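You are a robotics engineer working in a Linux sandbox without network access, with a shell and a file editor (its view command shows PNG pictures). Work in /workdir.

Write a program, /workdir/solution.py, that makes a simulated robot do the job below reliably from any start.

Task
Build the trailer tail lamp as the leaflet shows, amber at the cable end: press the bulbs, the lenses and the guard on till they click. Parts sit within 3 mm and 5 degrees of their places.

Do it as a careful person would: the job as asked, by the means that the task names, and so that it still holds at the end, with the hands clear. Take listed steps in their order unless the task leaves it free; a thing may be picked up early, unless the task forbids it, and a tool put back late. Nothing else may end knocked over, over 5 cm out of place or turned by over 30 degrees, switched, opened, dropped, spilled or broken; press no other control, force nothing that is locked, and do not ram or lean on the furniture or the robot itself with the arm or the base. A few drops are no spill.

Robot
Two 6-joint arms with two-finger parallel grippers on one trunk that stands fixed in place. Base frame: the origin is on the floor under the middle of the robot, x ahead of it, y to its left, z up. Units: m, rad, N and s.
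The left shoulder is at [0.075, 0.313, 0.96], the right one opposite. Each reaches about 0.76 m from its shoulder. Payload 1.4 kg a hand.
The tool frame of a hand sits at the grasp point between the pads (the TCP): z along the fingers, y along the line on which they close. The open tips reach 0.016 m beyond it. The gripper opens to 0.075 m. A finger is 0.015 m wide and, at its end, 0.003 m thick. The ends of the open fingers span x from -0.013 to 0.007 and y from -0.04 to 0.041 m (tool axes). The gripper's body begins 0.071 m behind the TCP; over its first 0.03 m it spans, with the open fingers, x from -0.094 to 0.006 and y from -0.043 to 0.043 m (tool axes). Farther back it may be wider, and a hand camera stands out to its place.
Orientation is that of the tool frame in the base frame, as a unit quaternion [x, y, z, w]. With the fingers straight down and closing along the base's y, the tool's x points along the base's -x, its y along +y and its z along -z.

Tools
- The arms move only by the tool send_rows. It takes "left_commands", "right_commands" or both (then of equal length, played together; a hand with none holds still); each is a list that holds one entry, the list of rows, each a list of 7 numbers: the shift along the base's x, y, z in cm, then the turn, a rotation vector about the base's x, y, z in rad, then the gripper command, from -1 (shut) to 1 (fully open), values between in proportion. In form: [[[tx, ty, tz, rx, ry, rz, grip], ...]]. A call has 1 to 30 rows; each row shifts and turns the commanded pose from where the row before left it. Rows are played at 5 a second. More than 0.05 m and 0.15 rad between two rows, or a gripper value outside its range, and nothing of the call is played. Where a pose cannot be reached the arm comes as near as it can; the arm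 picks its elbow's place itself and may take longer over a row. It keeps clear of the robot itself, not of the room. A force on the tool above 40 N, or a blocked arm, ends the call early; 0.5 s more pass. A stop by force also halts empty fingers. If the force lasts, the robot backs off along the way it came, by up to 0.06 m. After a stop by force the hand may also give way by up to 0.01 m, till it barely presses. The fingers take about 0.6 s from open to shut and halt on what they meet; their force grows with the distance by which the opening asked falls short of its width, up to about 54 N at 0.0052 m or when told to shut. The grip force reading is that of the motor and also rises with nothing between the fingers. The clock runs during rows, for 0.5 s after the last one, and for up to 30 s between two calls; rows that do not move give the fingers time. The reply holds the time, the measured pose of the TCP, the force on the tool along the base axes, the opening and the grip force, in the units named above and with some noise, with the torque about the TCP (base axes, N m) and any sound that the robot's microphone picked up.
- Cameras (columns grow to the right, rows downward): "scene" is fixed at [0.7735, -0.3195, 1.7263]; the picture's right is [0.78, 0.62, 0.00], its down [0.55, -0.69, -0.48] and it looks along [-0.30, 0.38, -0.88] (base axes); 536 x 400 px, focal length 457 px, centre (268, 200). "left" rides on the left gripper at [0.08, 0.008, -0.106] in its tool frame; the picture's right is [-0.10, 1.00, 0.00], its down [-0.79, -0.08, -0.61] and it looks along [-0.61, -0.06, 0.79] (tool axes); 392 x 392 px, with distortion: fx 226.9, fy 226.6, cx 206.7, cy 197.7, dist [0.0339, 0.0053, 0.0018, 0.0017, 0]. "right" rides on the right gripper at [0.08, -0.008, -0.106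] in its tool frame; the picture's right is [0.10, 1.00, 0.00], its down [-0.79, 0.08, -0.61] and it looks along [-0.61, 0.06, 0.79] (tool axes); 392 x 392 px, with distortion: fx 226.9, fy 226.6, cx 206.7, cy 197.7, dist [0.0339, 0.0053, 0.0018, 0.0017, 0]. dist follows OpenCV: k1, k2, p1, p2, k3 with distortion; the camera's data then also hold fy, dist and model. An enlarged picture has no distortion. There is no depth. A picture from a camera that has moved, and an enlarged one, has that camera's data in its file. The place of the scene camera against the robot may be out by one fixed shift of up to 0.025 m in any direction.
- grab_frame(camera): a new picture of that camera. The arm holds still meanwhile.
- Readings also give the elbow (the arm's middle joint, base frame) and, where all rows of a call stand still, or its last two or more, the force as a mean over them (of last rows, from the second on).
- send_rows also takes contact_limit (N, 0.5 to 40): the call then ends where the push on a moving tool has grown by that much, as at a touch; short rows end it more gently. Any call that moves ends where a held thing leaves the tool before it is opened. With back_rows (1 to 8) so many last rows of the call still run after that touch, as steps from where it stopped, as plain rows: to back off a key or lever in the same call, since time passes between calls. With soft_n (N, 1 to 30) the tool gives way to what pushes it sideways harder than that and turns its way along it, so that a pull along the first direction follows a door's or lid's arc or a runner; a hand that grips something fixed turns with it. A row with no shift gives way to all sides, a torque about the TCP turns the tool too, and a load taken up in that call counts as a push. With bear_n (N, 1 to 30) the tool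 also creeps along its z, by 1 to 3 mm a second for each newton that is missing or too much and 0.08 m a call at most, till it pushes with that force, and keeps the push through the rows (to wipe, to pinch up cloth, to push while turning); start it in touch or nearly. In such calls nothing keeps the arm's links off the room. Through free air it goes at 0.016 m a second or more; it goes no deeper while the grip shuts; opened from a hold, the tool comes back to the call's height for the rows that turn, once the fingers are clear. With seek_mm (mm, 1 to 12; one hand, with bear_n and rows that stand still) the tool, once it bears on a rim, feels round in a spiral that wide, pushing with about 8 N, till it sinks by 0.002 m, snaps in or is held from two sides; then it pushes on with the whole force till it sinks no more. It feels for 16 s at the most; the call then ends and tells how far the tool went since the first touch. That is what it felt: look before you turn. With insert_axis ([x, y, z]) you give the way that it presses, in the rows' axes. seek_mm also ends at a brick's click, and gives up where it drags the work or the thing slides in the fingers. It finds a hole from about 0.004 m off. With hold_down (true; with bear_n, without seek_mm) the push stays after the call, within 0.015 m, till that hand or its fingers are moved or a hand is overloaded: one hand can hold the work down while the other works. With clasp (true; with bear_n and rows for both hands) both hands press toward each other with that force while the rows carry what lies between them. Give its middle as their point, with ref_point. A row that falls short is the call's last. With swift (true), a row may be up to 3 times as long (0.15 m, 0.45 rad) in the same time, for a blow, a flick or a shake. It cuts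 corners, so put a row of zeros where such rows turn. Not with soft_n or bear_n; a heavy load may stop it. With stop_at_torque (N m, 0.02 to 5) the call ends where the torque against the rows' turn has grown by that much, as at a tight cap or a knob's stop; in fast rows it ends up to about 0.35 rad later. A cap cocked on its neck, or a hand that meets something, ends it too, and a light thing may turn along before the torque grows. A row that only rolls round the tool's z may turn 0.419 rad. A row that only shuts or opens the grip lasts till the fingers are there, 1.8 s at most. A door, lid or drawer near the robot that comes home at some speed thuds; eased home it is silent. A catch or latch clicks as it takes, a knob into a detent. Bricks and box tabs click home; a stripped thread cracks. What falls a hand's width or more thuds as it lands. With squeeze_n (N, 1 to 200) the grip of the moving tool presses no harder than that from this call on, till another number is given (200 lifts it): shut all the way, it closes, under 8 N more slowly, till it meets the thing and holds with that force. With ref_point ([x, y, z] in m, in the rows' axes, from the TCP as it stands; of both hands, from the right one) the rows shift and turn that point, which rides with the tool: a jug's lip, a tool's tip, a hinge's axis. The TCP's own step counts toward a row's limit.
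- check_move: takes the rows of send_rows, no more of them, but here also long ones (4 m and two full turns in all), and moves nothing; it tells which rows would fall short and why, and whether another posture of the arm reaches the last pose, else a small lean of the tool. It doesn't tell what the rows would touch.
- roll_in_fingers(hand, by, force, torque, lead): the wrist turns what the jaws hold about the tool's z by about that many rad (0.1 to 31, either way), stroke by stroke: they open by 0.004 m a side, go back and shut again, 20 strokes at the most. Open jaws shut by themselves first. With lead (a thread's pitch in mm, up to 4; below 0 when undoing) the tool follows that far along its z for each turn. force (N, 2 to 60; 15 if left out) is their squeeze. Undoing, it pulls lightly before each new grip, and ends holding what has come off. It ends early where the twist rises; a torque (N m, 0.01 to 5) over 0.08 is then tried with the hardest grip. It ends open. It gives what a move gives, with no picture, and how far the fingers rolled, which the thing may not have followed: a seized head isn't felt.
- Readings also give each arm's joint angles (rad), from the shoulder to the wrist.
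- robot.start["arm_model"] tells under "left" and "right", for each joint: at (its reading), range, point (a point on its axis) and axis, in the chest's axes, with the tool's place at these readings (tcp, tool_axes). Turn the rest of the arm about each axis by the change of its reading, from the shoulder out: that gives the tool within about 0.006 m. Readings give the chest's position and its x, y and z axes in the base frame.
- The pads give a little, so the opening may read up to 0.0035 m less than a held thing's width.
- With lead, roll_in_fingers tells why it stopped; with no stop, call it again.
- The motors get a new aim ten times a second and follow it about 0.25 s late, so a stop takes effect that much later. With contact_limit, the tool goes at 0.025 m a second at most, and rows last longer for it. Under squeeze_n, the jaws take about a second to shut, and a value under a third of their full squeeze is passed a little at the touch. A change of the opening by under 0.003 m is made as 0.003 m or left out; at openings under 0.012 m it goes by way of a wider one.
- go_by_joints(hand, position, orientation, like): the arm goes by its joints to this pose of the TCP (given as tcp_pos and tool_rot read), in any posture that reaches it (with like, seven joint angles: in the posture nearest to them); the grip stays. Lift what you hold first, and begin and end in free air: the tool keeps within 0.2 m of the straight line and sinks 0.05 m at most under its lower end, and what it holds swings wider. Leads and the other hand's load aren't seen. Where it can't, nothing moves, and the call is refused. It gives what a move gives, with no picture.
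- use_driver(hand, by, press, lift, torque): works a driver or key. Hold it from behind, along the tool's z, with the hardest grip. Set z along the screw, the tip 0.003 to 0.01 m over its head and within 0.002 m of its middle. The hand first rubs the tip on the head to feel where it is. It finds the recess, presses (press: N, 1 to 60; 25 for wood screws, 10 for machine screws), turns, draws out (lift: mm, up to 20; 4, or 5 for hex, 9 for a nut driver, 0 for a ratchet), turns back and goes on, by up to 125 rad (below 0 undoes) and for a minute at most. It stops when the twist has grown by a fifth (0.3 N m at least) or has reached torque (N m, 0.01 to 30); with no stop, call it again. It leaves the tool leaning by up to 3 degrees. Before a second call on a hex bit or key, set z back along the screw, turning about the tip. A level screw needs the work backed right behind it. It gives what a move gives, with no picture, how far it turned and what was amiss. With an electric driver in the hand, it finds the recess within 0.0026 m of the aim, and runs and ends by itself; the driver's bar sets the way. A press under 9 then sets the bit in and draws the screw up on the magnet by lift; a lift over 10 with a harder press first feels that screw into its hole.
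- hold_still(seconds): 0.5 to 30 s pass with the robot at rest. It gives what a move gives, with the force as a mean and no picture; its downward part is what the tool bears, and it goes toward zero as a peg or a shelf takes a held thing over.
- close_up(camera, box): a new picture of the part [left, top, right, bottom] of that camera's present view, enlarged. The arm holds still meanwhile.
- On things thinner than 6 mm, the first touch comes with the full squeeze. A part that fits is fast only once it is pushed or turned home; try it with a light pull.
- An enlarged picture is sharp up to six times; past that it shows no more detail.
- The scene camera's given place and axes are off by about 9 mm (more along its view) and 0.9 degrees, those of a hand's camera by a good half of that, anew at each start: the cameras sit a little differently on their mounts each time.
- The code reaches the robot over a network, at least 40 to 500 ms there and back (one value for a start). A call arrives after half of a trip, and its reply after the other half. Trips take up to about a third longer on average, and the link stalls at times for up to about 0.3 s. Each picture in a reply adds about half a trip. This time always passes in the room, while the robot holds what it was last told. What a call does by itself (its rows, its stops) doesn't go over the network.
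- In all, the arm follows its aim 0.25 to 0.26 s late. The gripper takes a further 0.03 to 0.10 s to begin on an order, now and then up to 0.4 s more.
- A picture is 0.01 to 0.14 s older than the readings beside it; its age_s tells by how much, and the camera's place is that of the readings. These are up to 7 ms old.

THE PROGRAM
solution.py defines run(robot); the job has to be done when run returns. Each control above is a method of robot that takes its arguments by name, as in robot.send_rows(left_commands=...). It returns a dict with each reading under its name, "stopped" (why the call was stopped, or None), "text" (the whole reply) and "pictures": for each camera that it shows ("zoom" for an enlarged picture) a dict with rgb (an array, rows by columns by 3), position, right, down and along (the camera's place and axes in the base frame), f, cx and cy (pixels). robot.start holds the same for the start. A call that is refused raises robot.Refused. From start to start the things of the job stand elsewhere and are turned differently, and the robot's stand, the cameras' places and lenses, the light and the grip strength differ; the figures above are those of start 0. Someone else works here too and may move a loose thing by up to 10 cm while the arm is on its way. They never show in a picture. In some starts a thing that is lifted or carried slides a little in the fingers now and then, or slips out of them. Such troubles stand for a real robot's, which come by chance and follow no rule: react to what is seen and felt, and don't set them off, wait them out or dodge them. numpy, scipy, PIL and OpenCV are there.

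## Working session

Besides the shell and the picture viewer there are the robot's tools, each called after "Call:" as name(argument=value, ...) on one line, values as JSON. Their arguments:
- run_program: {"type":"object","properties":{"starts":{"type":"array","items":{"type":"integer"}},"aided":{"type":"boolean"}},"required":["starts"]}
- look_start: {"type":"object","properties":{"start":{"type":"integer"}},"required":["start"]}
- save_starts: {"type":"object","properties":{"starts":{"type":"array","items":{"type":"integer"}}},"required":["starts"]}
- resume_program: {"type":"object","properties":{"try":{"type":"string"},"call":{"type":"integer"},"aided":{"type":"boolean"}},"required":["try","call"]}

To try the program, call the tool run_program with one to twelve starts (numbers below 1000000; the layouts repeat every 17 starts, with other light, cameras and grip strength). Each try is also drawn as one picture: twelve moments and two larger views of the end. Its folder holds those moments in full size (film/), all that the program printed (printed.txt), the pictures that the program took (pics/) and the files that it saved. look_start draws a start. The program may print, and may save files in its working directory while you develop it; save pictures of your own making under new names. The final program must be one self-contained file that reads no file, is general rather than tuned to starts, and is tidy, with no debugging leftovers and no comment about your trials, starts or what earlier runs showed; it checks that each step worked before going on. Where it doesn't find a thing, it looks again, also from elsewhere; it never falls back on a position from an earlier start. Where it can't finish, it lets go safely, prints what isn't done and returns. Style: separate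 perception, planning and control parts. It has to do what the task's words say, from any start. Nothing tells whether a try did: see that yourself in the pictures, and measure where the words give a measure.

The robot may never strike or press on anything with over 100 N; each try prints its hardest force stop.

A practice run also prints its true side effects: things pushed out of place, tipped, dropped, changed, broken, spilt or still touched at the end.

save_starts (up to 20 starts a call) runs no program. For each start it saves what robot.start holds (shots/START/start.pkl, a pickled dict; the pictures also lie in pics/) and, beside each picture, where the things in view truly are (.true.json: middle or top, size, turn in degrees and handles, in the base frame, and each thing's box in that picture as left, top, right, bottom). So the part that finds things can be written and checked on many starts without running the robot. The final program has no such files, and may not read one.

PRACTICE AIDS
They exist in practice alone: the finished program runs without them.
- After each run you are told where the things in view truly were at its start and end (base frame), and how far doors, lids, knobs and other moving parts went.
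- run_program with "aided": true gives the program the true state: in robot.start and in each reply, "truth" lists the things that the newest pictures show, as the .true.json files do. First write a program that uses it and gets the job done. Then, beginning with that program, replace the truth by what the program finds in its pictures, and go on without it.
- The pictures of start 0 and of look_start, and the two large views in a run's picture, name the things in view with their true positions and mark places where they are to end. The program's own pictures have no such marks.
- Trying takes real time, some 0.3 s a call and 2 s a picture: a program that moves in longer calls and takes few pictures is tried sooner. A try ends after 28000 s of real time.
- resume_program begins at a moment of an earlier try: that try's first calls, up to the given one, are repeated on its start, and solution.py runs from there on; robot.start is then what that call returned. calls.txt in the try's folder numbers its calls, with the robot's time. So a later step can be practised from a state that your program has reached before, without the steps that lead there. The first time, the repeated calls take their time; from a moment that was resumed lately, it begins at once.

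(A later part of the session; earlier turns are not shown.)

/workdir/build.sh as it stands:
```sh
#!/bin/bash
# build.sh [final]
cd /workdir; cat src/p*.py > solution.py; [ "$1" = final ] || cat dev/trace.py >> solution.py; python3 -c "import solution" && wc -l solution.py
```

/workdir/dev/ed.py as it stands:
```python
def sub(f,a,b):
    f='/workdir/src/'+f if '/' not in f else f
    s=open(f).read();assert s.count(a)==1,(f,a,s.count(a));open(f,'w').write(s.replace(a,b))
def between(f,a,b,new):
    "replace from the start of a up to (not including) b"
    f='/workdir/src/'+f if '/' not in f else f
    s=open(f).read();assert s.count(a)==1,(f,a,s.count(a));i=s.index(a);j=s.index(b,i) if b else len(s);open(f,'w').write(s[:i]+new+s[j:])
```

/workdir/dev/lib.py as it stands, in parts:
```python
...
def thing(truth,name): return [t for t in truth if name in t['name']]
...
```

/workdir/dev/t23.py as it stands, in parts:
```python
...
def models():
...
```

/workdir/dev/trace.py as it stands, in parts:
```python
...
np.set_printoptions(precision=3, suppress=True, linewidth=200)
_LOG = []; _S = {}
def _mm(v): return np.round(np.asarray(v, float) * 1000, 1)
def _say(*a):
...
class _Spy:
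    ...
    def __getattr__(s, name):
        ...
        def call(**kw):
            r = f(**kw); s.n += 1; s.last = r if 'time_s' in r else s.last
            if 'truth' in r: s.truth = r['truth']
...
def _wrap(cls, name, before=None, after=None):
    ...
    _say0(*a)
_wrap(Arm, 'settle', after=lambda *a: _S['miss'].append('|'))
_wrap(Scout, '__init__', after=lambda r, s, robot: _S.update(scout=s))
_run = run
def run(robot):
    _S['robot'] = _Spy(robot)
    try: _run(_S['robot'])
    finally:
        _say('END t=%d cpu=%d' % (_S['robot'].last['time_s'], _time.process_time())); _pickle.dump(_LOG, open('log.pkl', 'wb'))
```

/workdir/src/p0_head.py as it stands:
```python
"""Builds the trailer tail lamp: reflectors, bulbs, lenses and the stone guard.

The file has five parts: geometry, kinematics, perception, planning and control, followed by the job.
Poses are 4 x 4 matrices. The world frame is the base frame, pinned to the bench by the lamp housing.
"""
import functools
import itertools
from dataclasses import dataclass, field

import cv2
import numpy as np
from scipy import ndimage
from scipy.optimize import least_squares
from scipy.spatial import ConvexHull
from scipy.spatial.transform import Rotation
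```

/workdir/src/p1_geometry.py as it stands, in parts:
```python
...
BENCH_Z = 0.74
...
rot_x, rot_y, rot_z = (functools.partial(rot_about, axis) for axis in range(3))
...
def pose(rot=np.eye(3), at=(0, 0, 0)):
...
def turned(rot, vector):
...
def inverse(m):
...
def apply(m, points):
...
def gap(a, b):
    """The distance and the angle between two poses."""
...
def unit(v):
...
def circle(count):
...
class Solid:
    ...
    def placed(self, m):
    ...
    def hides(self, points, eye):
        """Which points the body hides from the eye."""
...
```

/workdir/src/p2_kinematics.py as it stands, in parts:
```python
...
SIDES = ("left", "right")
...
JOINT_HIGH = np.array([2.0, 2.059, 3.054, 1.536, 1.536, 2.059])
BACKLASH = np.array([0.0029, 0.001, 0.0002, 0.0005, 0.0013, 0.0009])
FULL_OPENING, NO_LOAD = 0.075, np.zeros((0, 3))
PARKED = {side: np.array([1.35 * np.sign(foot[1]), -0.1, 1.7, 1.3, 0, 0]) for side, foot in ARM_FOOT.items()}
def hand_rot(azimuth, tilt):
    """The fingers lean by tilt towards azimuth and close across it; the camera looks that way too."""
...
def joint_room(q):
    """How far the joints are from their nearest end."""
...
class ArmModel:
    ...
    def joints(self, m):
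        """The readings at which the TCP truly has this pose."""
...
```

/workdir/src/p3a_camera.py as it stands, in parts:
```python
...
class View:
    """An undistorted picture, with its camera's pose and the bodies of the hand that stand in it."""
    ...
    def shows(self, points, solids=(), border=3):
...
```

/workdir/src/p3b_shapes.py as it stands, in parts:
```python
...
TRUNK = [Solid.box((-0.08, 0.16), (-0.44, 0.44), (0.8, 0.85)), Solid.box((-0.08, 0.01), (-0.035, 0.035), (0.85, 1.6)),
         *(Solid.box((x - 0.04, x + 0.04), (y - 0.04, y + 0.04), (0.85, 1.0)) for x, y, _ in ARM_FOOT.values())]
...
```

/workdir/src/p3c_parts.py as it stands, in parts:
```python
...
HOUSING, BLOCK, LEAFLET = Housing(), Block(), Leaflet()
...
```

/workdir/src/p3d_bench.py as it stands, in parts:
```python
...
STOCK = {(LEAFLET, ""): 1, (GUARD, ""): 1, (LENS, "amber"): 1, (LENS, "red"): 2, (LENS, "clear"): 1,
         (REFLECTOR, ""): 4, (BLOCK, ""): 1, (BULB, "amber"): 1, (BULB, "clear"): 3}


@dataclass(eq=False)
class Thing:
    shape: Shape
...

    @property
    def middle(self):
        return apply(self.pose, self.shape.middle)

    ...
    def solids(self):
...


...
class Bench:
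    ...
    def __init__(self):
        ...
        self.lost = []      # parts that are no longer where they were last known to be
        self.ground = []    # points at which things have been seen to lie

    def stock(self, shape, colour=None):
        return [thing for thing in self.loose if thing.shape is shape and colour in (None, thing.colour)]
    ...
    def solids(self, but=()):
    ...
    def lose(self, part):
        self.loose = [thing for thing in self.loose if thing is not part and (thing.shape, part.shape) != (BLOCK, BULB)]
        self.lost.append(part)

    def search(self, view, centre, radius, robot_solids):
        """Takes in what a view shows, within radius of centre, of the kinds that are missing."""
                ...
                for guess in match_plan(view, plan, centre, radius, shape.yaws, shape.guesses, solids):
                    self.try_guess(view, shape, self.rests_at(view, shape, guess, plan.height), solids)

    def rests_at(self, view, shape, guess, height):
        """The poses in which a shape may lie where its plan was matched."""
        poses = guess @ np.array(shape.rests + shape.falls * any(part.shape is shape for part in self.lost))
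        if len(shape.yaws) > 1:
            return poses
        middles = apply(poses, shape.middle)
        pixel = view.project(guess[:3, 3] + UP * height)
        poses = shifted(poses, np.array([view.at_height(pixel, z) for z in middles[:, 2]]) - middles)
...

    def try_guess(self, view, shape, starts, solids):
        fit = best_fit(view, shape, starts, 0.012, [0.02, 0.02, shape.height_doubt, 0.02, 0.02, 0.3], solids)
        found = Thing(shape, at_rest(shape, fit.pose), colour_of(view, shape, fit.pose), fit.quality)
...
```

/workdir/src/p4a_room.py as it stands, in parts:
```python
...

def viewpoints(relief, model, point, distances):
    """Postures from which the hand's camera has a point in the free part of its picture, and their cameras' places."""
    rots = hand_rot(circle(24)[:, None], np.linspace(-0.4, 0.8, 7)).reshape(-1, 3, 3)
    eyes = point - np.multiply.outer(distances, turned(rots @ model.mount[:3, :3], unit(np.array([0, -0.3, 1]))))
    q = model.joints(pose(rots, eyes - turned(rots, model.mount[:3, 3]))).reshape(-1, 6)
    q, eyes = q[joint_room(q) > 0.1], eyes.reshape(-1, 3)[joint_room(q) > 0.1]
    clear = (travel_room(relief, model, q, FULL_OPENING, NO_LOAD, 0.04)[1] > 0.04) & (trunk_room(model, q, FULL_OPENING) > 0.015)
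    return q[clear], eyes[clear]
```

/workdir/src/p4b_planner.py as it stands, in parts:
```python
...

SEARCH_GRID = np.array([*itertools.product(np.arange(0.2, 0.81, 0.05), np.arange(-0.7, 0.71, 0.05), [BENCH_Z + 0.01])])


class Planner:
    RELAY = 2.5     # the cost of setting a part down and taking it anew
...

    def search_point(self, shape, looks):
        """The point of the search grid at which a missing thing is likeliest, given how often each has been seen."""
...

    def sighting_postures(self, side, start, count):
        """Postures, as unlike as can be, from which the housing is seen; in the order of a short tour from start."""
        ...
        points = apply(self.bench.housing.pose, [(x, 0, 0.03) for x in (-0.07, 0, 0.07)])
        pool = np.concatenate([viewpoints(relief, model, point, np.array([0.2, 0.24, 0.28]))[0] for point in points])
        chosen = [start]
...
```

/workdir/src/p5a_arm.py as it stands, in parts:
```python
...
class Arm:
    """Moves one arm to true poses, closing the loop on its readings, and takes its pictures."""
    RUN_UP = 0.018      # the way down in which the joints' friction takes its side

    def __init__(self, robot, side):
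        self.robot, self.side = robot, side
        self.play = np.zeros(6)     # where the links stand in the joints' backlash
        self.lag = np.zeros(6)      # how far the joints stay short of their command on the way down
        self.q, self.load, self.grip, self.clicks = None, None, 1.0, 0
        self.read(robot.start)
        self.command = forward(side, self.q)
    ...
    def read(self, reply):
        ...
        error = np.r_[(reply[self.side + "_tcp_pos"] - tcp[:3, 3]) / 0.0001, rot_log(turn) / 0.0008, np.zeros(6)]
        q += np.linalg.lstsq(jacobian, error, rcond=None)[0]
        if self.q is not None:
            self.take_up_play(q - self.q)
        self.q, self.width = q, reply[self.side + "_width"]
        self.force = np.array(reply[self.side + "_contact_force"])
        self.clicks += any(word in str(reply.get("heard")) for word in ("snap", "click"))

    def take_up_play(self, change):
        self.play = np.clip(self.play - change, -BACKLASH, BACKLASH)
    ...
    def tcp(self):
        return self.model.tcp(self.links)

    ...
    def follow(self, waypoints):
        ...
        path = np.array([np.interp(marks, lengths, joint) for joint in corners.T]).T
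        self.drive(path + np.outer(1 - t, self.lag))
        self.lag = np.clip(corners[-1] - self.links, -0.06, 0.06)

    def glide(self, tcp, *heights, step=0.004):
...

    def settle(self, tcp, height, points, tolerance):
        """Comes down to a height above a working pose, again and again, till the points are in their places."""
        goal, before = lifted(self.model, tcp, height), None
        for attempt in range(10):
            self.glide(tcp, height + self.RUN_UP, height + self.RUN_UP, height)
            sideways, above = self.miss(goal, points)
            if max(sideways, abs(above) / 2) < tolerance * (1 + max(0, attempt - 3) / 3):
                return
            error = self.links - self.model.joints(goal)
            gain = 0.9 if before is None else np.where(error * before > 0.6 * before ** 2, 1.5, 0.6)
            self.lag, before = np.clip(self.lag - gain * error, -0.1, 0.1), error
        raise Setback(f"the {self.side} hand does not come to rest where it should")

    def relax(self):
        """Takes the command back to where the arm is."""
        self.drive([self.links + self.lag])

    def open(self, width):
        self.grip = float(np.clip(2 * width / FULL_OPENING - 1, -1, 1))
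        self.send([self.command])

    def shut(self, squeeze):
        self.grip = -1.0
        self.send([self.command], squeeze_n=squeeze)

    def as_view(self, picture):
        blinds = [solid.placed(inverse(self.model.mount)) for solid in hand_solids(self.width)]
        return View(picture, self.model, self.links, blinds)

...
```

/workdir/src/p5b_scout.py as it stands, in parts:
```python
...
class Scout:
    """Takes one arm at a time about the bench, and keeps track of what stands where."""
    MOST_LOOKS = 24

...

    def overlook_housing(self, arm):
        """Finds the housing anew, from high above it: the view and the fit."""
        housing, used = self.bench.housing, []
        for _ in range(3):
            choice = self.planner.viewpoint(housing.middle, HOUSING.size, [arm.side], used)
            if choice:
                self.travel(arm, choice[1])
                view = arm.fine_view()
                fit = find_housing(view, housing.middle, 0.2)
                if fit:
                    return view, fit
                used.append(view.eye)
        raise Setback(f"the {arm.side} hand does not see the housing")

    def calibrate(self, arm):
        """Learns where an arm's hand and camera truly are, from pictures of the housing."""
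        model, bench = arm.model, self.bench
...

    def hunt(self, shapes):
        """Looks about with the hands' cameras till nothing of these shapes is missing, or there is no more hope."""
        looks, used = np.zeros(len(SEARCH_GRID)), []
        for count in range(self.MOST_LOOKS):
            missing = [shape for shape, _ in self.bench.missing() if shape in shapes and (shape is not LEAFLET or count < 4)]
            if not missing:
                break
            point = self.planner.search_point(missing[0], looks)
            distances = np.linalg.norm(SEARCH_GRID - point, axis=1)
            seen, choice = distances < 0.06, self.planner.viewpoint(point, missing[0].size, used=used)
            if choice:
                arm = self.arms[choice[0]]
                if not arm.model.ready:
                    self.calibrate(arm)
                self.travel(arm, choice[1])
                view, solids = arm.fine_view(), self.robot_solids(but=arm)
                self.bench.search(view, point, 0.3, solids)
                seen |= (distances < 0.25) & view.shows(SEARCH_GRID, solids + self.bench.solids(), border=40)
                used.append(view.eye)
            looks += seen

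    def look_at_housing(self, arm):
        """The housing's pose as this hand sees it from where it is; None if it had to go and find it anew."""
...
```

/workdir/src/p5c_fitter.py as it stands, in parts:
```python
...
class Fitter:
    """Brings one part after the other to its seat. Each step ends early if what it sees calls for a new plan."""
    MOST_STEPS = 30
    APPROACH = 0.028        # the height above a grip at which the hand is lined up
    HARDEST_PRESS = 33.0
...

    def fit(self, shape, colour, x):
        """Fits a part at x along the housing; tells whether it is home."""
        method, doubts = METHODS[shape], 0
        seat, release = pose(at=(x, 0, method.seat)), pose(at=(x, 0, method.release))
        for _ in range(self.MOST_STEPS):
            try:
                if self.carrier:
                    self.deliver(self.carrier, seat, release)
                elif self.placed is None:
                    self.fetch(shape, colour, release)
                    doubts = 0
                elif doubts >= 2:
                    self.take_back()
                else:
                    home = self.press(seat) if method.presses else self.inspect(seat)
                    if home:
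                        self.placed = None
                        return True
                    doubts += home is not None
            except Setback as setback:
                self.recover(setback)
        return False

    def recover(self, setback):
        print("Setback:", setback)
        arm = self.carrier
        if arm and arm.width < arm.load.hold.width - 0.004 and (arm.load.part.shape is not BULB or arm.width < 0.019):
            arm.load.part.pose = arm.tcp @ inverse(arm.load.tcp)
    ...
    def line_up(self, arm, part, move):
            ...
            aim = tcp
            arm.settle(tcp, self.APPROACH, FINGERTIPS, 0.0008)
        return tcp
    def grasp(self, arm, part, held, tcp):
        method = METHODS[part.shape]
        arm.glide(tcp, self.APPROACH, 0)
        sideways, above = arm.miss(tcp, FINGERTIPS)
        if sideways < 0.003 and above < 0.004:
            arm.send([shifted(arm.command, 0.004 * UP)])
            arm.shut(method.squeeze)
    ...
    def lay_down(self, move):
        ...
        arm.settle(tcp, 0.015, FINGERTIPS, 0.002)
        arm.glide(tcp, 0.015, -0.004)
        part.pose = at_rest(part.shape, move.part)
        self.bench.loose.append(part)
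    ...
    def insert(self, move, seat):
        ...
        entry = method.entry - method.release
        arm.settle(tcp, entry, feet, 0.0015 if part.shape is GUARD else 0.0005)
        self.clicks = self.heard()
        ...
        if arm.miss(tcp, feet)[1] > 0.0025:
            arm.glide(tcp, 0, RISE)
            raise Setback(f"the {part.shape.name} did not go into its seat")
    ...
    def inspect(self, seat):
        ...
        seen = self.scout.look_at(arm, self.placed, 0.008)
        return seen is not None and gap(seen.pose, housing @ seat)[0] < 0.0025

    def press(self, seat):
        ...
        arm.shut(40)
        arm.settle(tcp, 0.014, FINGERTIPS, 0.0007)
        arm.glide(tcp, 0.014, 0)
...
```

```bash
cd /workdir/dev && python3 - <<'E'
from ed import *
sub('p3d_bench.py','''        poses = guess @ np.array(shape.rests + shape.falls * any(part.shape is shape for part in self.lost))
        if len(shape.yaws) > 1:
            return poses
''','''        if len(shape.yaws) > 1:
            return guess @ pose(rot_z(np.linspace(-0.02, 0.02, 9) / shape.size))
        poses = guess @ np.array(shape.rests + shape.falls * any(part.shape is shape for part in self.lost))
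''')
sub('p3d_bench.py','starts, 0.012, [0.02','starts, 0.01 + 0.08 * shape.size, [0.02')
sub('p3d_bench.py','''@dataclass(eq=False)
class Thing:''','''SEARCH_GRID = np.array([*itertools.product(np.arange(0.18, 0.83, 0.04), np.arange(-0.76, 0.77, 0.04), [BENCH_Z + 0.02])])


@dataclass(eq=False)
class Thing:''')
sub('p3d_bench.py','''(BULB, "clear"): 3}


SEARCH''','''(BULB, "clear"): 3}
SEARCH''')
sub('p3d_bench.py','''        self.ground = []    # points at which things have been seen to lie
''','''        self.ground = []    # points at which things have been seen to lie
        self.looks = np.zeros(len(SEARCH_GRID))     # how often each place has been searched
''')
sub('p3d_bench.py','''        self.lost.append(part)
''','''        self.lost.append(part)
        self.looks[:] = 0
''')
sub('p3d_bench.py','''plan.height), solids)
''','''plan.height), solids)
        near = np.linalg.norm(SEARCH_GRID - centre, axis=1) < radius
        self.looks += near & view.shows(SEARCH_GRID, robot_solids + self.solids(), border=50)
''')
sub('p4b_planner.py','''SEARCH_GRID = np.array([*itertools.product(np.arange(0.2, 0.81, 0.05), np.arange(-0.7, 0.71, 0.05), [BENCH_Z + 0.01])])


''','')
between('p4b_planner.py','    def search_point','    def sighting_postures','''    def chances(self, shape):
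        """How likely a missing thing is at each point of the search grid."""
        bench = self.bench
        hints, spread = [thing.middle for thing in bench.lost if thing.shape is shape], 0.08
        if shape is LEAFLET:
            hints = [apply(self.behind_housing(), (0, 0.25, 0))]
        elif not hints:
            hints = [thing.middle for thing in bench.stock(BLOCK if shape is BULB else shape)] or [bench.housing.middle]
            spread = 0.08 if shape in (BULB, BLOCK) else 0.25
        distance = np.linalg.norm(SEARCH_GRID[:, None] - hints, axis=2).mean(1)
        free = Relief(bench.solids()).headroom(SEARCH_GRID[:, None], 0.01) > -0.06
        return free * np.exp(-distance / spread) * 0.15 ** bench.looks

    def viewpoint(self, points, weights, sides=SIDES, used=()):
        """The arm and the posture that see most of some weighted points, unlike the camera places already used.

        Also the middle of what is looked at. None if there is no such posture.
        """
        near = np.linalg.norm(points[:, None] - points, axis=2) < 0.11
        near = near[(near @ weights).argmax()]
        middle, relief, choices = np.average(points[near], 0, weights[near]), self.relief(), []
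        for side in sides:
            model = self.models[side]
            for q in viewpoints(relief, model, middle, np.array([0.26, 0.32, 0.38, 0.45])):
                camera = model.camera(q)
                worth = weights @ clearness(camera, points, [solid.placed(model.foot) for solid in TRUNK[:1]])
                worth *= 0.5 ** sum(np.linalg.norm(camera[:3, 3] - eye) < 0.1 for eye in used)
                choices.append((worth * (1 if model.ready else 0.6), side, q))
        return (*max(choices, key=lambda choice: choice[0])[1:], middle) if choices else None

''')
sub('p4b_planner.py','np.array([0.2, 0.24, 0.28]))[0] for','np.array([0.2, 0.24, 0.28])) for')
between('p4a_room.py','def viewpoints','','''def viewpoints(relief, model, point, distances):
    """Postures from which the hand's camera has a point in the free part of its picture."""
    rots = hand_rot(circle(24)[:, None], np.linspace(-0.4, 0.8, 7)).reshape(-1, 3, 3)
    eyes = point - np.multiply.outer(distances, turned(rots @ model.mount[:3, :3], unit(np.array([0, -0.35, 1]))))
    q = model.joints(pose(rots, eyes - turned(rots, model.mount[:3, 3]))).reshape(-1, 6)
    q = q[joint_room(q) > 0.1]
    return q[(travel_room(relief, model, q, FULL_OPENING, NO_LOAD, 0.04)[1] > 0.04) & (trunk_room(model, q, FULL_OPENING) > 0.015)]


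def clearness(camera, points, solids):
    """How well a hand's camera sees each point, from 0 to 1. The hand itself fills the lower part of its picture."""
    x, y, z = apply(inverse(camera), points).T
    inside = np.clip(np.min([0.75 * z - np.abs(x), 0.78 * z + y, -0.08 * z - y], axis=0) / 0.03, 0, 1)
    for solid in solids:
        inside[solid.hides(points, camera[:3, 3])] = 0
    return inside * np.minimum(1, 0.36 * (camera[2, 3] - points[:, 2]) / (x * x + y * y + z * z)) ** 2

''')
between('p5b_scout.py','    def overlook_housing','    def calibrate','''    def overlook_housing(self, arm):
        """Finds the housing anew, from high above it: the view and the fit."""
        housing, used = self.bench.housing, []
        points = apply(housing.pose, [(x, 0, 0.02) for x in np.linspace(-0.2, 0.16, 7)])
        for _ in range(3):
            choice = self.planner.viewpoint(points, np.array([1, 1, 1, 2, 1, 1, 1]), [arm.side], used)
            if choice:
                self.travel(arm, choice[1])
                view = arm.fine_view()
                fit = find_housing(view, housing.middle, 0.2)
                if fit:
                    return view, fit
                used.append(view.eye)
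        raise Setback(f"the {arm.side} hand does not see the housing")

''')
between('p5b_scout.py','    def hunt','    def look_at_housing','''    def hunt(self, shapes):
        """Looks about with the hands' cameras till nothing of these shapes is missing, or there is no more hope."""
        used = []
        for count in range(self.MOST_LOOKS):
            missing = [shape for shape, _ in self.bench.missing() if shape in shapes and (shape is not LEAFLET or count < 3)]
            if not missing:
                break
            chances = self.planner.chances(missing[0])
            choice = self.planner.viewpoint(SEARCH_GRID, chances, used=used)
            if choice:
                side, q, middle = choice
                arm = self.arms[side]
                if not arm.model.ready:
                    self.calibrate(arm)
                self.travel(arm, q)
                view = arm.fine_view()
                self.bench.search(view, middle, 0.35, self.robot_solids(but=arm))
                used.append(view.eye)
            self.bench.looks += 0.5 * (chances > 0.5 * chances.max())

''')
sub('p5b_scout.py','MOST_LOOKS = 24','MOST_LOOKS = 14')

# the arm
sub('p2_kinematics.py','BACKLASH = np.array([0.0029, 0.001, 0.0002, 0.0005, 0.0013, 0.0009])\n','')
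sub('p5a_arm.py','''    RUN_UP = 0.018      # the way down in which the joints' friction takes its side
''','''    # The joints come to rest where expected only if each has just moved one way, against its friction and its play.
    RUN_UP = 0.026      # the way down that does this for the joints that bear the weight
    SWAY = np.array([0.02, 0, 0, 0, 0.03, 0.03])     # the turns that do it for the others
''')
sub('p5a_arm.py','''        self.play = np.zeros(6)     # where the links stand in the joints' backlash
''','')
sub('p5a_arm.py','''        self.q, self.load, self.grip, self.clicks = None, None, 1.0, 0
''','''        self.load, self.grip, self.clicks = None, 1.0, 0
''')
sub('p5a_arm.py','''        q += np.linalg.lstsq(jacobian, error, rcond=None)[0]
        if self.q is not None:
            self.take_up_play(q - self.q)
        self.q, self.width = q, reply[self.side + "_width"]
''','''        self.q, self.width = q + np.linalg.lstsq(jacobian, error, rcond=None)[0], reply[self.side + "_width"]
''')
between('p5a_arm.py','    def take_up_play','    @property\n    def tcp','')
sub('p5a_arm.py','return self.model.tcp(self.links)','return self.model.tcp(self.q)')
sub('p5a_arm.py','''        self.drive(path + np.outer(1 - t, self.lag))
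        self.lag = np.clip(corners[-1] - self.links, -0.06, 0.06)
''','''        self.drive(np.r_[path + np.outer(1 - t, self.lag) + np.outer(t, self.SWAY),
                         corners[-1] + np.outer((1, 0.7, 0.4, 0.15, 0), self.SWAY)])
        self.lag = np.clip(corners[-1] - self.q, -0.06, 0.06)
''')
between('p5a_arm.py','    def settle','    def relax','''    def settle(self, tcp, height, points, tolerance):
        """Comes down to a height above a working pose, again and again, till the points are in their places."""
        goal = lifted(self.model, tcp, height)
        way = self.model.joints(lifted(self.model, tcp, height + self.RUN_UP * np.r_[0.5, 1, np.linspace(1, 0, 8)]))
        sway = np.where(way[1] - way[-1] < -0.005, -self.SWAY, self.SWAY)
        way += np.outer((0.5, 1, 1, 0.75, 0.5, 0.25, 0, 0, 0, 0), sway)
        for attempt, gain in enumerate((1.0, 0.7, 0.6, 0.5, 0.5, 0.5, 0.5, 0.5, 0.5, 0.5)):
            self.drive(way + self.lag)
            sideways, above = self.miss(goal, points)
            if max(sideways, abs(above) / 3) < tolerance * max(1, attempt / 3):
                return
            self.lag = np.clip(self.lag - gain * (self.q - way[-1]), -0.1, 0.1)
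        raise Setback(f"the {self.side} hand does not come to rest where it should")

    def lower(self, tcp, start, end, points):
        """Goes down from one height to another, and on till the points are truly there or something bears them."""
        self.glide(tcp, start, end, step=0.003)
        depth = end
        for _ in range(3):
            above = self.miss(tcp, points)[1] - end
            if above < 0.001 or depth < end - 0.008:
                break
            self.glide(tcp, depth, depth - min(above, 0.005), step=0.002)
            depth -= min(above, 0.005)
        return self.miss(lifted(self.model, tcp, end), points)

''')
sub('p5a_arm.py','self.drive([self.links + self.lag])','self.drive([self.q + self.lag])')
sub('p5a_arm.py','View(picture, self.model, self.links, blinds)','View(picture, self.model, self.q, blinds)')
E
grep -n "links\|play" ../src/*.py
```

```text
../src/p3b_shapes.py:124:    """An arm's links and its hand, roughly."""
../src/p5a_arm.py:30:    # The joints come to rest where expected only if each has just moved one way, against its friction and its play.
```

```bash
cd /workdir/dev && python3 - <<'E'
from ed import *
F='p5c_fitter.py'
between(F,'    def fit(self','    def recover','''    def fit(self, shape, colour, x):
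        """Fits a part at x along the housing; tells whether it is home."""
        method, setbacks, doubts = METHODS[shape], Counter(), 0
        seat, release = pose(at=(x, 0, method.seat)), pose(at=(x, 0, method.release))
        for _ in range(self.MOST_STEPS):
            try:
                if self.carrier:
                    self.deliver(self.carrier, seat, release)
                elif self.placed is None:
                    self.fetch(shape, colour, release)
                    doubts = 0
                elif doubts >= 2:
                    self.take_back()
                else:
                    home = self.press(seat) if method.presses else self.inspect(seat)
                    if home:
                        self.placed = None
                        return True
                    doubts += home is not None
            except Setback as setback:
                self.recover(setback)
                setbacks[str(setback)] += 1
                if max(setbacks.values()) >= self.MOST_REPEATS:
                    break
        return False

''')
sub(F,'    MOST_STEPS = 30\n','    MOST_STEPS, MOST_REPEATS = 40, 5\n')
sub(F,'''        arm.glide(tcp, self.APPROACH, 0)
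        sideways, above = arm.miss(tcp, FINGERTIPS)
        if sideways < 0.003 and above < 0.004:
''','''        sideways, above = arm.lower(tcp, self.APPROACH, 0, FINGERTIPS)
        if sideways < 0.003 and above < 0.003:
''')
sub(F,'FINGERTIPS, 0.0008)','FINGERTIPS, 0.001)')
sub(F,'''        arm.glide(tcp, 0.015, -0.004)
''','''        arm.lower(tcp, 0.015, -0.001, FINGERTIPS)
''')
between(F,'        arm.settle(tcp, entry, feet','            arm.glide(tcp, 0, RISE)','''        arm.settle(tcp, entry, feet, 0.0012 if part.shape is GUARD else 0.0007)
        self.clicks = self.heard()
        if arm.lower(tcp, entry, 0, feet)[1] > 0.0025:
''')
sub(F,'gap(seen.pose, housing @ seat)[0] < 0.0025','gap(seen.pose, housing @ seat)[0] < 0.005')
sub(F,'FINGERTIPS, 0.0007)','FINGERTIPS, 0.0008)')
sub('p0_head.py','from dataclasses import dataclass, field','from collections import Counter\nfrom dataclasses import dataclass')
sub('p5b_scout.py','MOST_LOOKS = 14','MOST_LOOKS = 12')
T='/workdir/dev/trace.py'
sub(T,"            r = f(**kw); s.n += 1;","            if s.n > 1500 or _time.time() - _T0 > 3600: raise _Budget()\n            r = f(**kw); s.n += 1;")
sub(T,"_LOG = []; _S = {}\n","_LOG = []; _S = {}; _T0 = _time.time()\nclass _Budget(Exception): pass\n")
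sub(T,"    try: _run(_S['robot'])\n","    try: _run(_S['robot'])\n    except _Budget: print('BUDGET')\n")
sub(T,"_wrap(Arm, 'settle',","_wrap(Arm, 'lower', lambda *a: _S.setdefault('miss', []).append('v'))\n_wrap(Arm, 'settle',")
E
grep -n "field" ../src/*.py; cd .. && ./build.sh
```

```text
2023 solution.py
```

Call:
run_program(starts=[26,25,17,20], aided=true)

```text
start 26: the program ran to its end; ended at 660 s after 295 calls; force stops 0; side effects: none; picture: runs/021_start26/film.png
truly, at the start (base frame, m): tail lamp housing middle [0.446, 0.087, 0.757], turned -94.0 degrees; reflector middle [0.32, 0.251, 0.751], turned -35.0 degrees; reflector middle [0.602, 0.324, 0.751], turned -48.0 degrees; reflector middle [0.461, 0.396, 0.751], turned -17.0 degrees; reflector middle [0.525, 0.321, 0.751], turned -82.0 degrees; amber bulb middle [0.262, 0.012, 0.75], turned -110.0 degrees; amber lens middle [0.428, -0.269, 0.763], turned 174.0 degrees; clear bulb middle [0.246, 0.159, 0.75], turned -169.0 degrees; red lens middle [0.574, -0.367, 0.763], turned -102.0 degrees; clear bulb middle [0.33, -0.13, 0.75], turned -126.0 degrees; red lens middle [0.454, -0.182, 0.763], turned -7.0 degrees; clear bulb middle [0.257, -0.046, 0.75], turned -132.0 degrees; white lens middle [0.608, -0.118, 0.763], turned -36.0 degrees; stone guard middle [0.567, 0.097, 0.771], turned -82.0 degrees
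truly, at the end (base frame, m): tail lamp housing middle [0.447, 0.087, 0.757], turned -94.0 degrees; reflector middle [0.454, 0.168, 0.769], turned -100.0 degrees; reflector middle [0.438, -0.034, 0.769], turned -135.0 degrees; reflector middle [0.448, 0.101, 0.769], turned -42.0 degrees; reflector middle [0.442, 0.034, 0.769], turned 135.0 degrees; amber bulb middle [0.453, 0.169, 0.779], turned 93.0 degrees; amber lens middle [0.428, -0.269, 0.763], turned 174.0 degrees; clear bulb middle [0.246, 0.159, 0.75], turned -169.0 degrees; red lens middle [0.574, -0.367, 0.763], turned -102.0 degrees; clear bulb middle [0.33, -0.13, 0.75], turned -126.0 degrees; red lens middle [0.454, -0.182, 0.763], turned -7.0 degrees; clear bulb middle [0.257, -0.046, 0.75], turned -132.0 degrees; white lens middle [0.608, -0.118, 0.763], turned -36.0 degrees; stone guard middle [0.567, 0.097, 0.771], turned -82.0 degrees
Setback: no amber bulb can be taken
Setback: no amber bulb can be taken
Setback: no amber bulb can be taken
Setback: no amber bulb can be taken
Setback: no amber bulb can be taken
Not done: amber bulb, clear bulb, clear bulb, clear bulb, amber lens, red lens, red lens, clear lens, guard

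start 25: the program ran to its end; ended at 609 s after 258 calls; force stops 0; side effects: none; picture: runs/021_start25/film.png
truly, at the start (base frame, m): tail lamp housing middle [0.38, 0.24, 0.757], turned -90.0 degrees; reflector middle [0.19, 0.29, 0.751], turned -20.0 degrees; reflector middle [0.459, 0.507, 0.751], turned -19.0 degrees; reflector middle [0.572, 0.392, 0.751], turned 17.0 degrees; reflector middle [0.445, 0.596, 0.751], turned 39.0 degrees; amber bulb middle [0.265, 0.192, 0.765], turned -90.0 degrees; amber lens middle [0.437, -0.142, 0.763], turned -120.0 degrees; clear bulb middle [0.303, 0.311, 0.75], turned -66.0 degrees; red lens middle [0.634, -0.183, 0.763], turned -4.0 degrees; clear bulb middle [0.314, 0.115, 0.75], turned -8.0 degrees; red lens middle [0.483, 0.054, 0.763], turned -71.0 degrees; clear bulb middle [0.265, 0.248, 0.765], turned -90.0 degrees; white lens middle [0.602, -0.088, 0.763], turned -26.0 degrees; stone guard middle [0.493, 0.269, 0.771], turned 90.0 degrees
truly, at the end (base frame, m): tail lamp housing middle [0.38, 0.24, 0.757], turned -90.0 degrees; reflector middle [0.19, 0.29, 0.751], turned -20.0 degrees; reflector middle [0.38, 0.254, 0.769], turned -166.0 degrees; reflector middle [0.379, 0.186, 0.769], turned -66.0 degrees; reflector middle [0.379, 0.322, 0.769], turned -151.0 degrees; amber bulb middle [0.265, 0.192, 0.765], turned -90.0 degrees; amber lens middle [0.437, -0.142, 0.763], turned -120.0 degrees; clear bulb middle [0.303, 0.311, 0.75], turned -66.0 degrees; red lens middle [0.634, -0.183, 0.763], turned -4.0 degrees; clear bulb middle [0.314, 0.115, 0.75], turned -8.0 degrees; red lens middle [0.483, 0.054, 0.763], turned -71.0 degrees; clear bulb middle [0.265, 0.248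, 0.765], turned -90.0 degrees; white lens middle [0.602, -0.088, 0.763], turned -26.0 degrees; stone guard middle [0.493, 0.269, 0.771], turned 90.0 degrees
Setback: no  reflector can be taken
Setback: no  reflector can be taken
Setback: no  reflector can be taken
Setback: no  reflector can be taken
Setback: no  reflector can be taken
Not done: reflector, amber bulb, clear bulb, clear bulb, clear bulb, amber lens, red lens, red lens, clear lens, guard

start 17: the program ran to its end; ended at 338 s after 135 calls; force stops 0; side effects: none; picture: runs/021_start17/film.png
truly, at the start (base frame, m): tail lamp housing middle [0.447, 0.146, 0.757], turned -47.0 degrees; reflector middle [0.525, 0.489, 0.751], turned -58.0 degrees; reflector middle [0.284, 0.591, 0.751], turned 8.0 degrees; reflector middle [0.408, 0.361, 0.751], turned 56.0 degrees; reflector middle [0.35, 0.416, 0.751], turned 67.0 degrees; amber bulb middle [0.365, 0.027, 0.75], turned 163.0 degrees; amber lens middle [0.645, -0.171, 0.763], turned -83.0 degrees; clear bulb middle [0.271, 0.19, 0.75], turned -65.0 degrees; red lens middle [0.739, -0.074, 0.763], turned 46.0 degrees; clear bulb middle [0.389, -0.02, 0.75], turned -113.0 degrees; red lens middle [0.65, -0.053, 0.763], turned -137.0 degrees; clear bulb middle [0.303, 0.08, 0.75], turned 131.0 degrees; white lens middle [0.682, 0.058, 0.763], turned -64.0 degrees; stone guard middle [0.542, 0.213, 0.771], turned 143.0 degrees
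truly, at the end (base frame, m): tail lamp housing middle [0.447, 0.146, 0.757], turned -47.0 degrees; reflector middle [0.484, 0.107, 0.769], turned -66.0 degrees; reflector middle [0.391, 0.206, 0.769], turned -141.0 degrees; reflector middle [0.469, 0.408, 0.751], turned 56.0 degrees; reflector middle [0.437, 0.156, 0.769], turned 44.0 degrees; amber bulb middle [0.365, 0.027, 0.75], turned 163.0 degrees; amber lens middle [0.645, -0.171, 0.763], turned -83.0 degrees; clear bulb middle [0.271, 0.19, 0.75], turned -65.0 degrees; red lens middle [0.739, -0.074, 0.763], turned 46.0 degrees; clear bulb middle [0.389, -0.02, 0.75], turned -113.0 degrees; red lens middle [0.65, -0.053, 0.763], turned -137.0 degrees; clear bulb middle [0.303, 0.08, 0.75], turned 131.0 degrees; white lens middle [0.682, 0.058, 0.763], turned -64.0 degrees; stone guard middle [0.542, 0.213, 0.771], turned 143.0 degrees
Setback: the fingers missed the reflector
Setback: no  reflector can be taken
Setback: no  reflector can be taken
Setback: no  reflector can be taken
Setback: no  reflector can be taken
Setback: no  reflector can be taken
Not done: reflector, amber bulb, clear bulb, clear bulb, clear bulb, amber lens, red lens, red lens, clear lens, guard

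start 20: the program ran to its end; ended at 494 s after 224 calls; force stops 0; side effects: none; picture: runs/021_start20/film.png
truly, at the start (base frame, m): tail lamp housing middle [0.437, -0.334, 0.757], turned -89.0 degrees; reflector middle [0.422, -0.063, 0.751], turned 160.0 degrees; reflector middle [0.636, -0.255, 0.751], turned 92.0 degrees; reflector middle [0.638, -0.048, 0.751], turned -80.0 degrees; reflector middle [0.59, -0.138, 0.751], turned 6.0 degrees; amber bulb middle [0.275, -0.327, 0.75], turned -18.0 degrees; amber lens middle [0.306, -0.578, 0.763], turned -20.0 degrees; clear bulb middle [0.3, -0.134, 0.75], turned 143.0 degrees; red lens middle [0.619, -0.704, 0.763], turned 175.0 degrees; clear bulb middle [0.345, -0.517, 0.75], turned -44.0 degrees; red lens middle [0.466, -0.602, 0.763], turned -74.0 degrees; clear bulb middle [0.261, -0.264, 0.75], turned 89.0 degrees; white lens middle [0.606, -0.597, 0.763], turned 7.0 degrees; stone guard middle [0.54, -0.386, 0.771], turned -88.0 degrees
truly, at the end (base frame, m): tail lamp housing middle [0.437, -0.334, 0.757], turned -89.0 degrees; reflector middle [0.435, -0.252, 0.769], turned 42.0 degrees; reflector middle [0.633, -0.257, 0.751], turned 89.0 degrees; reflector middle [0.437, -0.388, 0.769], turned 151.0 degrees; reflector middle [0.436, -0.32, 0.769], turned -103.0 degrees; amber bulb middle [0.275, -0.327, 0.75], turned -18.0 degrees; amber lens middle [0.306, -0.578, 0.763], turned -20.0 degrees; red lens middle [0.619, -0.704, 0.763], turned 175.0 degrees; clear bulb middle [0.345, -0.517, 0.75], turned -44.0 degrees; red lens middle [0.466, -0.602, 0.763], turned -74.0 degrees; clear bulb middle [0.261, -0.264, 0.75], turned 89.0 degrees; white lens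 middle [0.606, -0.597, 0.763], turned 7.0 degrees; stone guard middle [0.54, -0.386, 0.771], turned -88.0 degrees
Setback: the fingers missed the reflector
Setback: the right arm was stopped: stopped in row 16 (right hand): the held thing left the tool; the commanded pose is now the measured one
Setback: no  reflector can be taken
Setback: no  reflector can be taken
Setback: no  reflector can be taken
Setback: no  reflector can be taken
Setback: no  reflector can be taken
Not done: reflector, amber bulb, clear bulb, clear bulb, clear bulb, amber lens, red lens, red lens, clear lens, guard
```

```bash
cd /workdir; cat > dev/tr.sh <<'E'
#!/bin/bash
# tr.sh run from to : compact trace
awk -v a=${2:-0} -v b=${3:-99999} '$1>=a && $1<=b' /workdir/runs/$1/trace.txt | sed -E 's/ +/ /g; s/np.float64//; s/array//; s/ creep [0-9.]+//; s/\[ /[/g; s/\. / /g; s/\.\]/]/g; s/(search \[[^]]*\]).*\| miss/\1 miss/' | uniq | cut -c1-${W:-170}
E
chmod +x dev/tr.sh; dev/tr.sh 021_start26 | grep -v "fit housing sup 0.[789]"
```

```text
 13 find_housing ('0.86', ([464.2, 83.7, 741.5]), (-93.0)) cpu 2
 13 search [464 84 760] miss ['lensamber', 'lensred', 'reflector', 'block', 'bulbamber', 'bulbclear'] cpu 7
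 13 CALIBRATE right
 19 find_housing ('1.08', ([444.4, 70.9, 739.9]), (-94.2)) cpu 1
 36 fit housing sup 0.68 q 0.58 [-2.5 2.1 -1.6] [-3 -1 7]
 40 model 11 11 [0 7 -2 10 -3 2 4 -0 5 28 8 -1 -7 -12 20 3 3 -0 -8 -6 -6]
 46 search [429 -240 760] miss ['reflector', 'block', 'bulbamber', 'bulbclear'] cpu 2
 51 search [266 206 760] miss ['bulbamber', 'bulbclear'] cpu 4
 57 search [332 35 760] miss [] cpu 3
 57 === FIT reflector -0.102 t=124
 57 FETCH right cost 0.2 tilt 42 az 76 at [337 268 740] w 46
 61 fit reflector sup 0.81 q 0.78 [-2 -1.7 0 ] [6 1 -0]
 63 miss 0.6/1.9 |
 63 fit reflector sup 0.71 q 0.76 [-0.2 0.3 0.3] [8 1 -0]
 66 miss v 1.4/0.2 1.4/0.2
 66 shut 44.8
 68 fit reflector sup 0.74 q 0.79 [-0.4 0.5 0.3] [2 -6 0]
 68 in hand [1.1 -0.4 -1.1 -7.5 8.4 -0.1]
 68 PUT right cost 0.0 tilt 42 az 11 at [470 186 769] w 46
 71 fit reflector sup 0.80 q 0.75 [-0.6 0 -0 ] [4 11 0]
 71 in hand [1 -0.4 -0.8 -3.1 -1.7 -3.6]
 83 miss 1.0/3.3(-6,-8,0N) 0.7/0.6(-3,-4,3N) 0.9/0.0(-5,-8,2N) 0.4/-3.1(5,10,-0N) 2.5/-5.6(4,6,-1N) 1.5/0.8(-5,-7,2N) 0.4/1.9(-7,-11,0N) | v 1.2/0.6 1.2/0.6
 84 fit reflector sup 0.94 q 0.85 [-0.4 -0.8 3 ] [2 -5 0]
 84 inspect True
 84 === FIT reflector -0.034 t=192
 84 FETCH left cost 1.2 tilt 12 az -67 at [476 410 740] w 46
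 84 CALIBRATE left
 92 find_housing ('1.08', ([455.5, 91.8, 746 ]), (-94.1)) cpu 1
 113 model 11 11 [0 -6 3 -26 20 -18 8 1 6 9 14 -2 5 -10 20 -5 3 11 4 -2 0]
 113 FETCH left cost 0.0 tilt 12 az -67 at [476 410 740] w 46
 116 fit reflector sup 0.92 q 0.86 [0 3.3 1.7] [-3 -5 -1]
 120 miss 1.2/0.3 2.8/2.8 0.6/0.4 |
 120 fit reflector sup 0.90 q 0.85 [-0.2 0.3 2.1] [-0 -3 -0]
 123 miss v 1.1/-0.5 1.1/-0.5
 123 shut 45.1
 125 fit reflector sup 0.82 q 0.78 [-2 -1.7 -0.1] [1 -5 0]
 125 in hand [1.3 -0.2 -0 6.3 6.2 -1.7]
 125 PUT left cost 0.0 tilt 12 az -93 at [465 118 769] w 46
 128 fit reflector sup 0.90 q 0.78 [0.1 0.3 0.2] [0 1 -0]
 128 in hand [1.1 -0.3 0.2 5.7 5.8 -1.6]
 140 miss 1.2/1.4 1.9/0.4 0.8/0.6 1.5/-1.1 1.7/1.1 0.5/-0.3 | v 1.1/1.7 0.8/0.8 0.8/0.8
 141 fit reflector sup 0.89 q 0.87 [-0.5 0.2 2.5] [0 1 -0]
 141 inspect True
 141 === FIT reflector 0.034 t=329
 141 FETCH left cost 0.0 tilt 12 az 49 at [542 338 740] w 46
 145 fit reflector sup 0.91 q 0.87 [-1.2 2.8 1.9] [8 -9 3]
 151 miss 2.2/2.2 1.2/-1.5 1.4/2.3 1.2/0.8 0.7/0.7 |
 151 fit reflector sup 0.95 q 0.88 [0.1 0.1 2 ] [8 -6 1]
 154 miss v 1.3/0.3 1.3/0.3
 154 shut 45.1
 156 fit reflector sup 0.82 q 0.79 [-1.5 2.3 -0.6] [4 -3 -0]
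 156 in hand [3.3 -0.4 0.4 -11.6 7.7 -2.6]
 156 PUT left cost 0.0 tilt 12 az -93 at [462 51 769] w 46
 160 fit reflector sup 0.95 q 0.87 [0 0.6 0.5] [4 1 0]
 160 in hand [3 -0.4 0.9 -12.8 4.3 -2.3]
 171 miss 0.6/6.0 1.2/-1.6(-7,4,0N) 0.4/1.5 | v 1.6/2.0 1.0/1.3(-7,4,2N) 1.1/1.5 0.2/-1.9
 172 fit reflector sup 0.91 q 0.88 [-0.8 1.2 2.5] [0 1 -0]
 172 inspect True
 172 === FIT reflector 0.102 t=401
 172 FETCH left cost 0.0 tilt 22 az -6 at [620 341 740] w 46
 175 fit reflector sup 0.92 q 0.86 [-1.2 2.4 3 ] [2 -9 -0]
 179 miss 0.9/4.5 1.1/-0.0 0.9/-2.3 |
 179 fit reflector sup 0.87 q 0.84 [-0.5 0.1 2.7] [2 -8 -0]
 184 miss v 0.6/1.2 0.7/1.0 1.3/-3.5 1.3/-3.5
 184 shut 45.1
 186 fit reflector sup 0.92 q 0.81 [0.7 -0.1 -0.4] [0 -5 -0]
 186 in hand [2.7 -0.3 2.2 -4.3 11.3 -2.4]
 186 PUT left cost 0.0 tilt 22 az -93 at [458 -18 769] w 46
 189 fit reflector sup 0.86 q 0.80 [0.2 -0.1 -0.1] [-0 -4 0]
 189 in hand [2.7 -0.4 2.1 -0.6 11.5 -3.7]
 203 miss 4.2/16.3 1.8/0.5 0.9/-0.3 0.5/2.6 1.0/-1.1 1.2/-0.6 1.7/-1.9 0.6/1.8 | v 1.2/3.4 0.1/-1.5 0.1/-1.5
 204 fit reflector sup 0.83 q 0.83 [-0.3 1.6 3 ] [-0 -1 0]
 204 inspect True
 204 === FIT bulb amber -0.102 t=475
 204 FETCH left cost 4.4 tilt -10 az 4 at [290 26 752] w 24
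 207 fit bulb sup 0.70 q 0.80 [-1.9 2.7 -3.3] [-1 3 6]
 209 miss 0.5/1.6 |
 209 fit bulb sup 0.71 q 0.81 [0.1 -0.1 -2.4] [-0 1 9]
 213 miss v 1.9/3.5 1.6/-0.7 1.6/-0.7
 213 shut 23.2
 215 fit bulb sup 0.73 q 0.80 [-0.4 0.2 0.7] [4 77 -6]
 215 in hand [2.1 -0.2 2.2 9.8 -75.8 -9.4]
 215 PUT left cost inf tilt 66 az 58 at [470 185 794] w 24
 215 LAY left cost 3.1 tilt -9 az 48 at [354 274 752] w 24
 217 fit bulb sup 0.72 q 0.81 [0 0.2 0.2] [14 -12 7]
 217 in hand [2.1 -0.3 2.3 8.5 -57.8 -2.3]
 222 miss 1.0/0.2 | v 0.6/-0.4 0.6/0.6
 222 FETCH left cost 0.3 tilt -28 az 59 at [354 274 752] w 24
 225 fit bulb sup 0.77 q 0.82 [-2.1 -1.1 -3.1] [-3 2 9]
 227 miss 0.7/0.9 |
 227 fit bulb sup 0.77 q 0.83 [0.2 0.3 -2.3] [-1 1 2]
 230 miss v 0.3/-0.2 0.3/-0.2
 230 shut 22.7
 232 fit bulb sup 0.82 q 0.85 [-1.3 0.4 0.7] [-26 26 21]
 232 in hand [0.6 -0.3 1.3 -9.1 -34.1 20.9]
 232 PUT left cost 0.0 tilt 50 az -93 at [470 185 794] w 24
 235 fit housing sup 0.68 q 0.52 [-0.1 -0.7 -0.5] [-3 -11 -2]
 236 fit bulb sup 0.84 q 0.84 [0.1 0.9 0.3] [-11 6 -4]
 236 in hand [0.1 -0.4 2.2 -14.9 -22.7 22.4]
 249 miss 1.5/1.2 2.0/1.2 1.4/-0.7 0.9/-1.0 1.4/1.5 0.3/-1.7 | v 0.4/1.9 0.4/1.9 0.5/1.9(0,1,6N) 0.5/1.7(-0,2,6N)
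 249 PRESS left cost 0.1 tilt 8 az -93 at [470 185 786] w 0
 252 shut 0.0
 271 miss 5.1/11.3 1.4/-0.9 0.8/-0.5 | 0.6/0.6 0.4/0.4 1.0/-0.0(3,-1,7N) 1.3/-0.4(1,-1,11N) 2.8/-0.7(-1,1,12N) 3.7/-1.2(-1,0,14N) 4.0/-1.5(-2,1,17N) 4.3/-1.7(-3,1,20N) 4.
 271 PRESS left cost 0.1 tilt 8 az -93 at [470 186 786] w 0
 274 shut 0.0
 293 miss 7.4/14.4 0.8/0.4 | 1.3/1.2 1.0/0.1 1.0/-0.3(2,-1,8N) 0.7/-0.6(-1,0,10N) 0.4/-0.9(-4,1,12N) 2.6/-1.3(-2,1,15N) 3.3/-1.5(-2,1,18N) 3.7/-1.8(-3,1,20N) 4.3/-2.1(-2,
 293 !!! TAKE BACK
 293 FETCH None
 293 !!! SETBACK no amber bulb can be taken
 293 FETCH None
 293 !!! SETBACK no amber bulb can be taken
 293 FETCH None
 293 !!! SETBACK no amber bulb can be taken
 293 FETCH None
 293 !!! SETBACK no amber bulb can be taken
 293 FETCH None
 293 !!! SETBACK no amber bulb can be taken
 295 END t=660 cpu=33
```

```bash
cd /workdir && W=900 dev/tr.sh 021_start26 271 293 | grep miss; grep -c TEXT runs/021_*/trace.txt; grep -h TEXT runs/021_*/trace.txt | cut -c1-400; grep -rn "snap" runs/0*/printed.txt | cut -c1-220 | head -20
```

```text
 271 miss 5.1/11.3 1.4/-0.9 0.8/-0.5 | 0.6/0.6 0.4/0.4 1.0/-0.0(3,-1,7N) 1.3/-0.4(1,-1,11N) 2.8/-0.7(-1,1,12N) 3.7/-1.2(-1,0,14N) 4.0/-1.5(-2,1,17N) 4.3/-1.7(-3,1,20N) 4.3/-1.9(-2,0,23N) 4.3/-2.2(-4,0,25N) 4.7/-2.6(-4,0,29N) 3.9/-5.0(-5,0,30N) 3.5/-7.1(-7,2,31N)
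 293 miss 7.4/14.4 0.8/0.4 | 1.3/1.2 1.0/0.1 1.0/-0.3(2,-1,8N) 0.7/-0.6(-1,0,10N) 0.4/-0.9(-4,1,12N) 2.6/-1.3(-2,1,15N) 3.3/-1.5(-2,1,18N) 3.7/-1.8(-3,1,20N) 4.3/-2.1(-2,-0,23N) 3.9/-2.5(-6,2,25N) 4.1/-2.7(-6,3,26N) 4.3/-4.1(-5,0,29N) 3.7/-7.1(-6,1,30N) 3.6/-7.4(-7,0,32N)
runs/021_start17/trace.txt:0
runs/021_start20/trace.txt:1
runs/021_start25/trace.txt:0
runs/021_start26/trace.txt:0
 217       TEXT ['stopped in row 16 (right hand): the held thing left the tool; the commanded pose is now the measured one']
runs/012_start8/printed.txt:50:      TEXT 112 ['heard: snap'] ["left joints allow a turn about the tool's z of", 'heard']
runs/012_start8/printed.txt:84:      TEXT 172 ['heard: snap'] ["left joints allow a turn about the tool's z of", 'heard']
runs/014_start8/printed.txt:29:      TEXT 70 ['heard: snap'] ["left joints allow a turn about the tool's z of", 'heard']
runs/014_start8/printed.txt:64:      TEXT 128 ['heard: snap'] ["left joints allow a turn about the tool's z of", 'heard']
```

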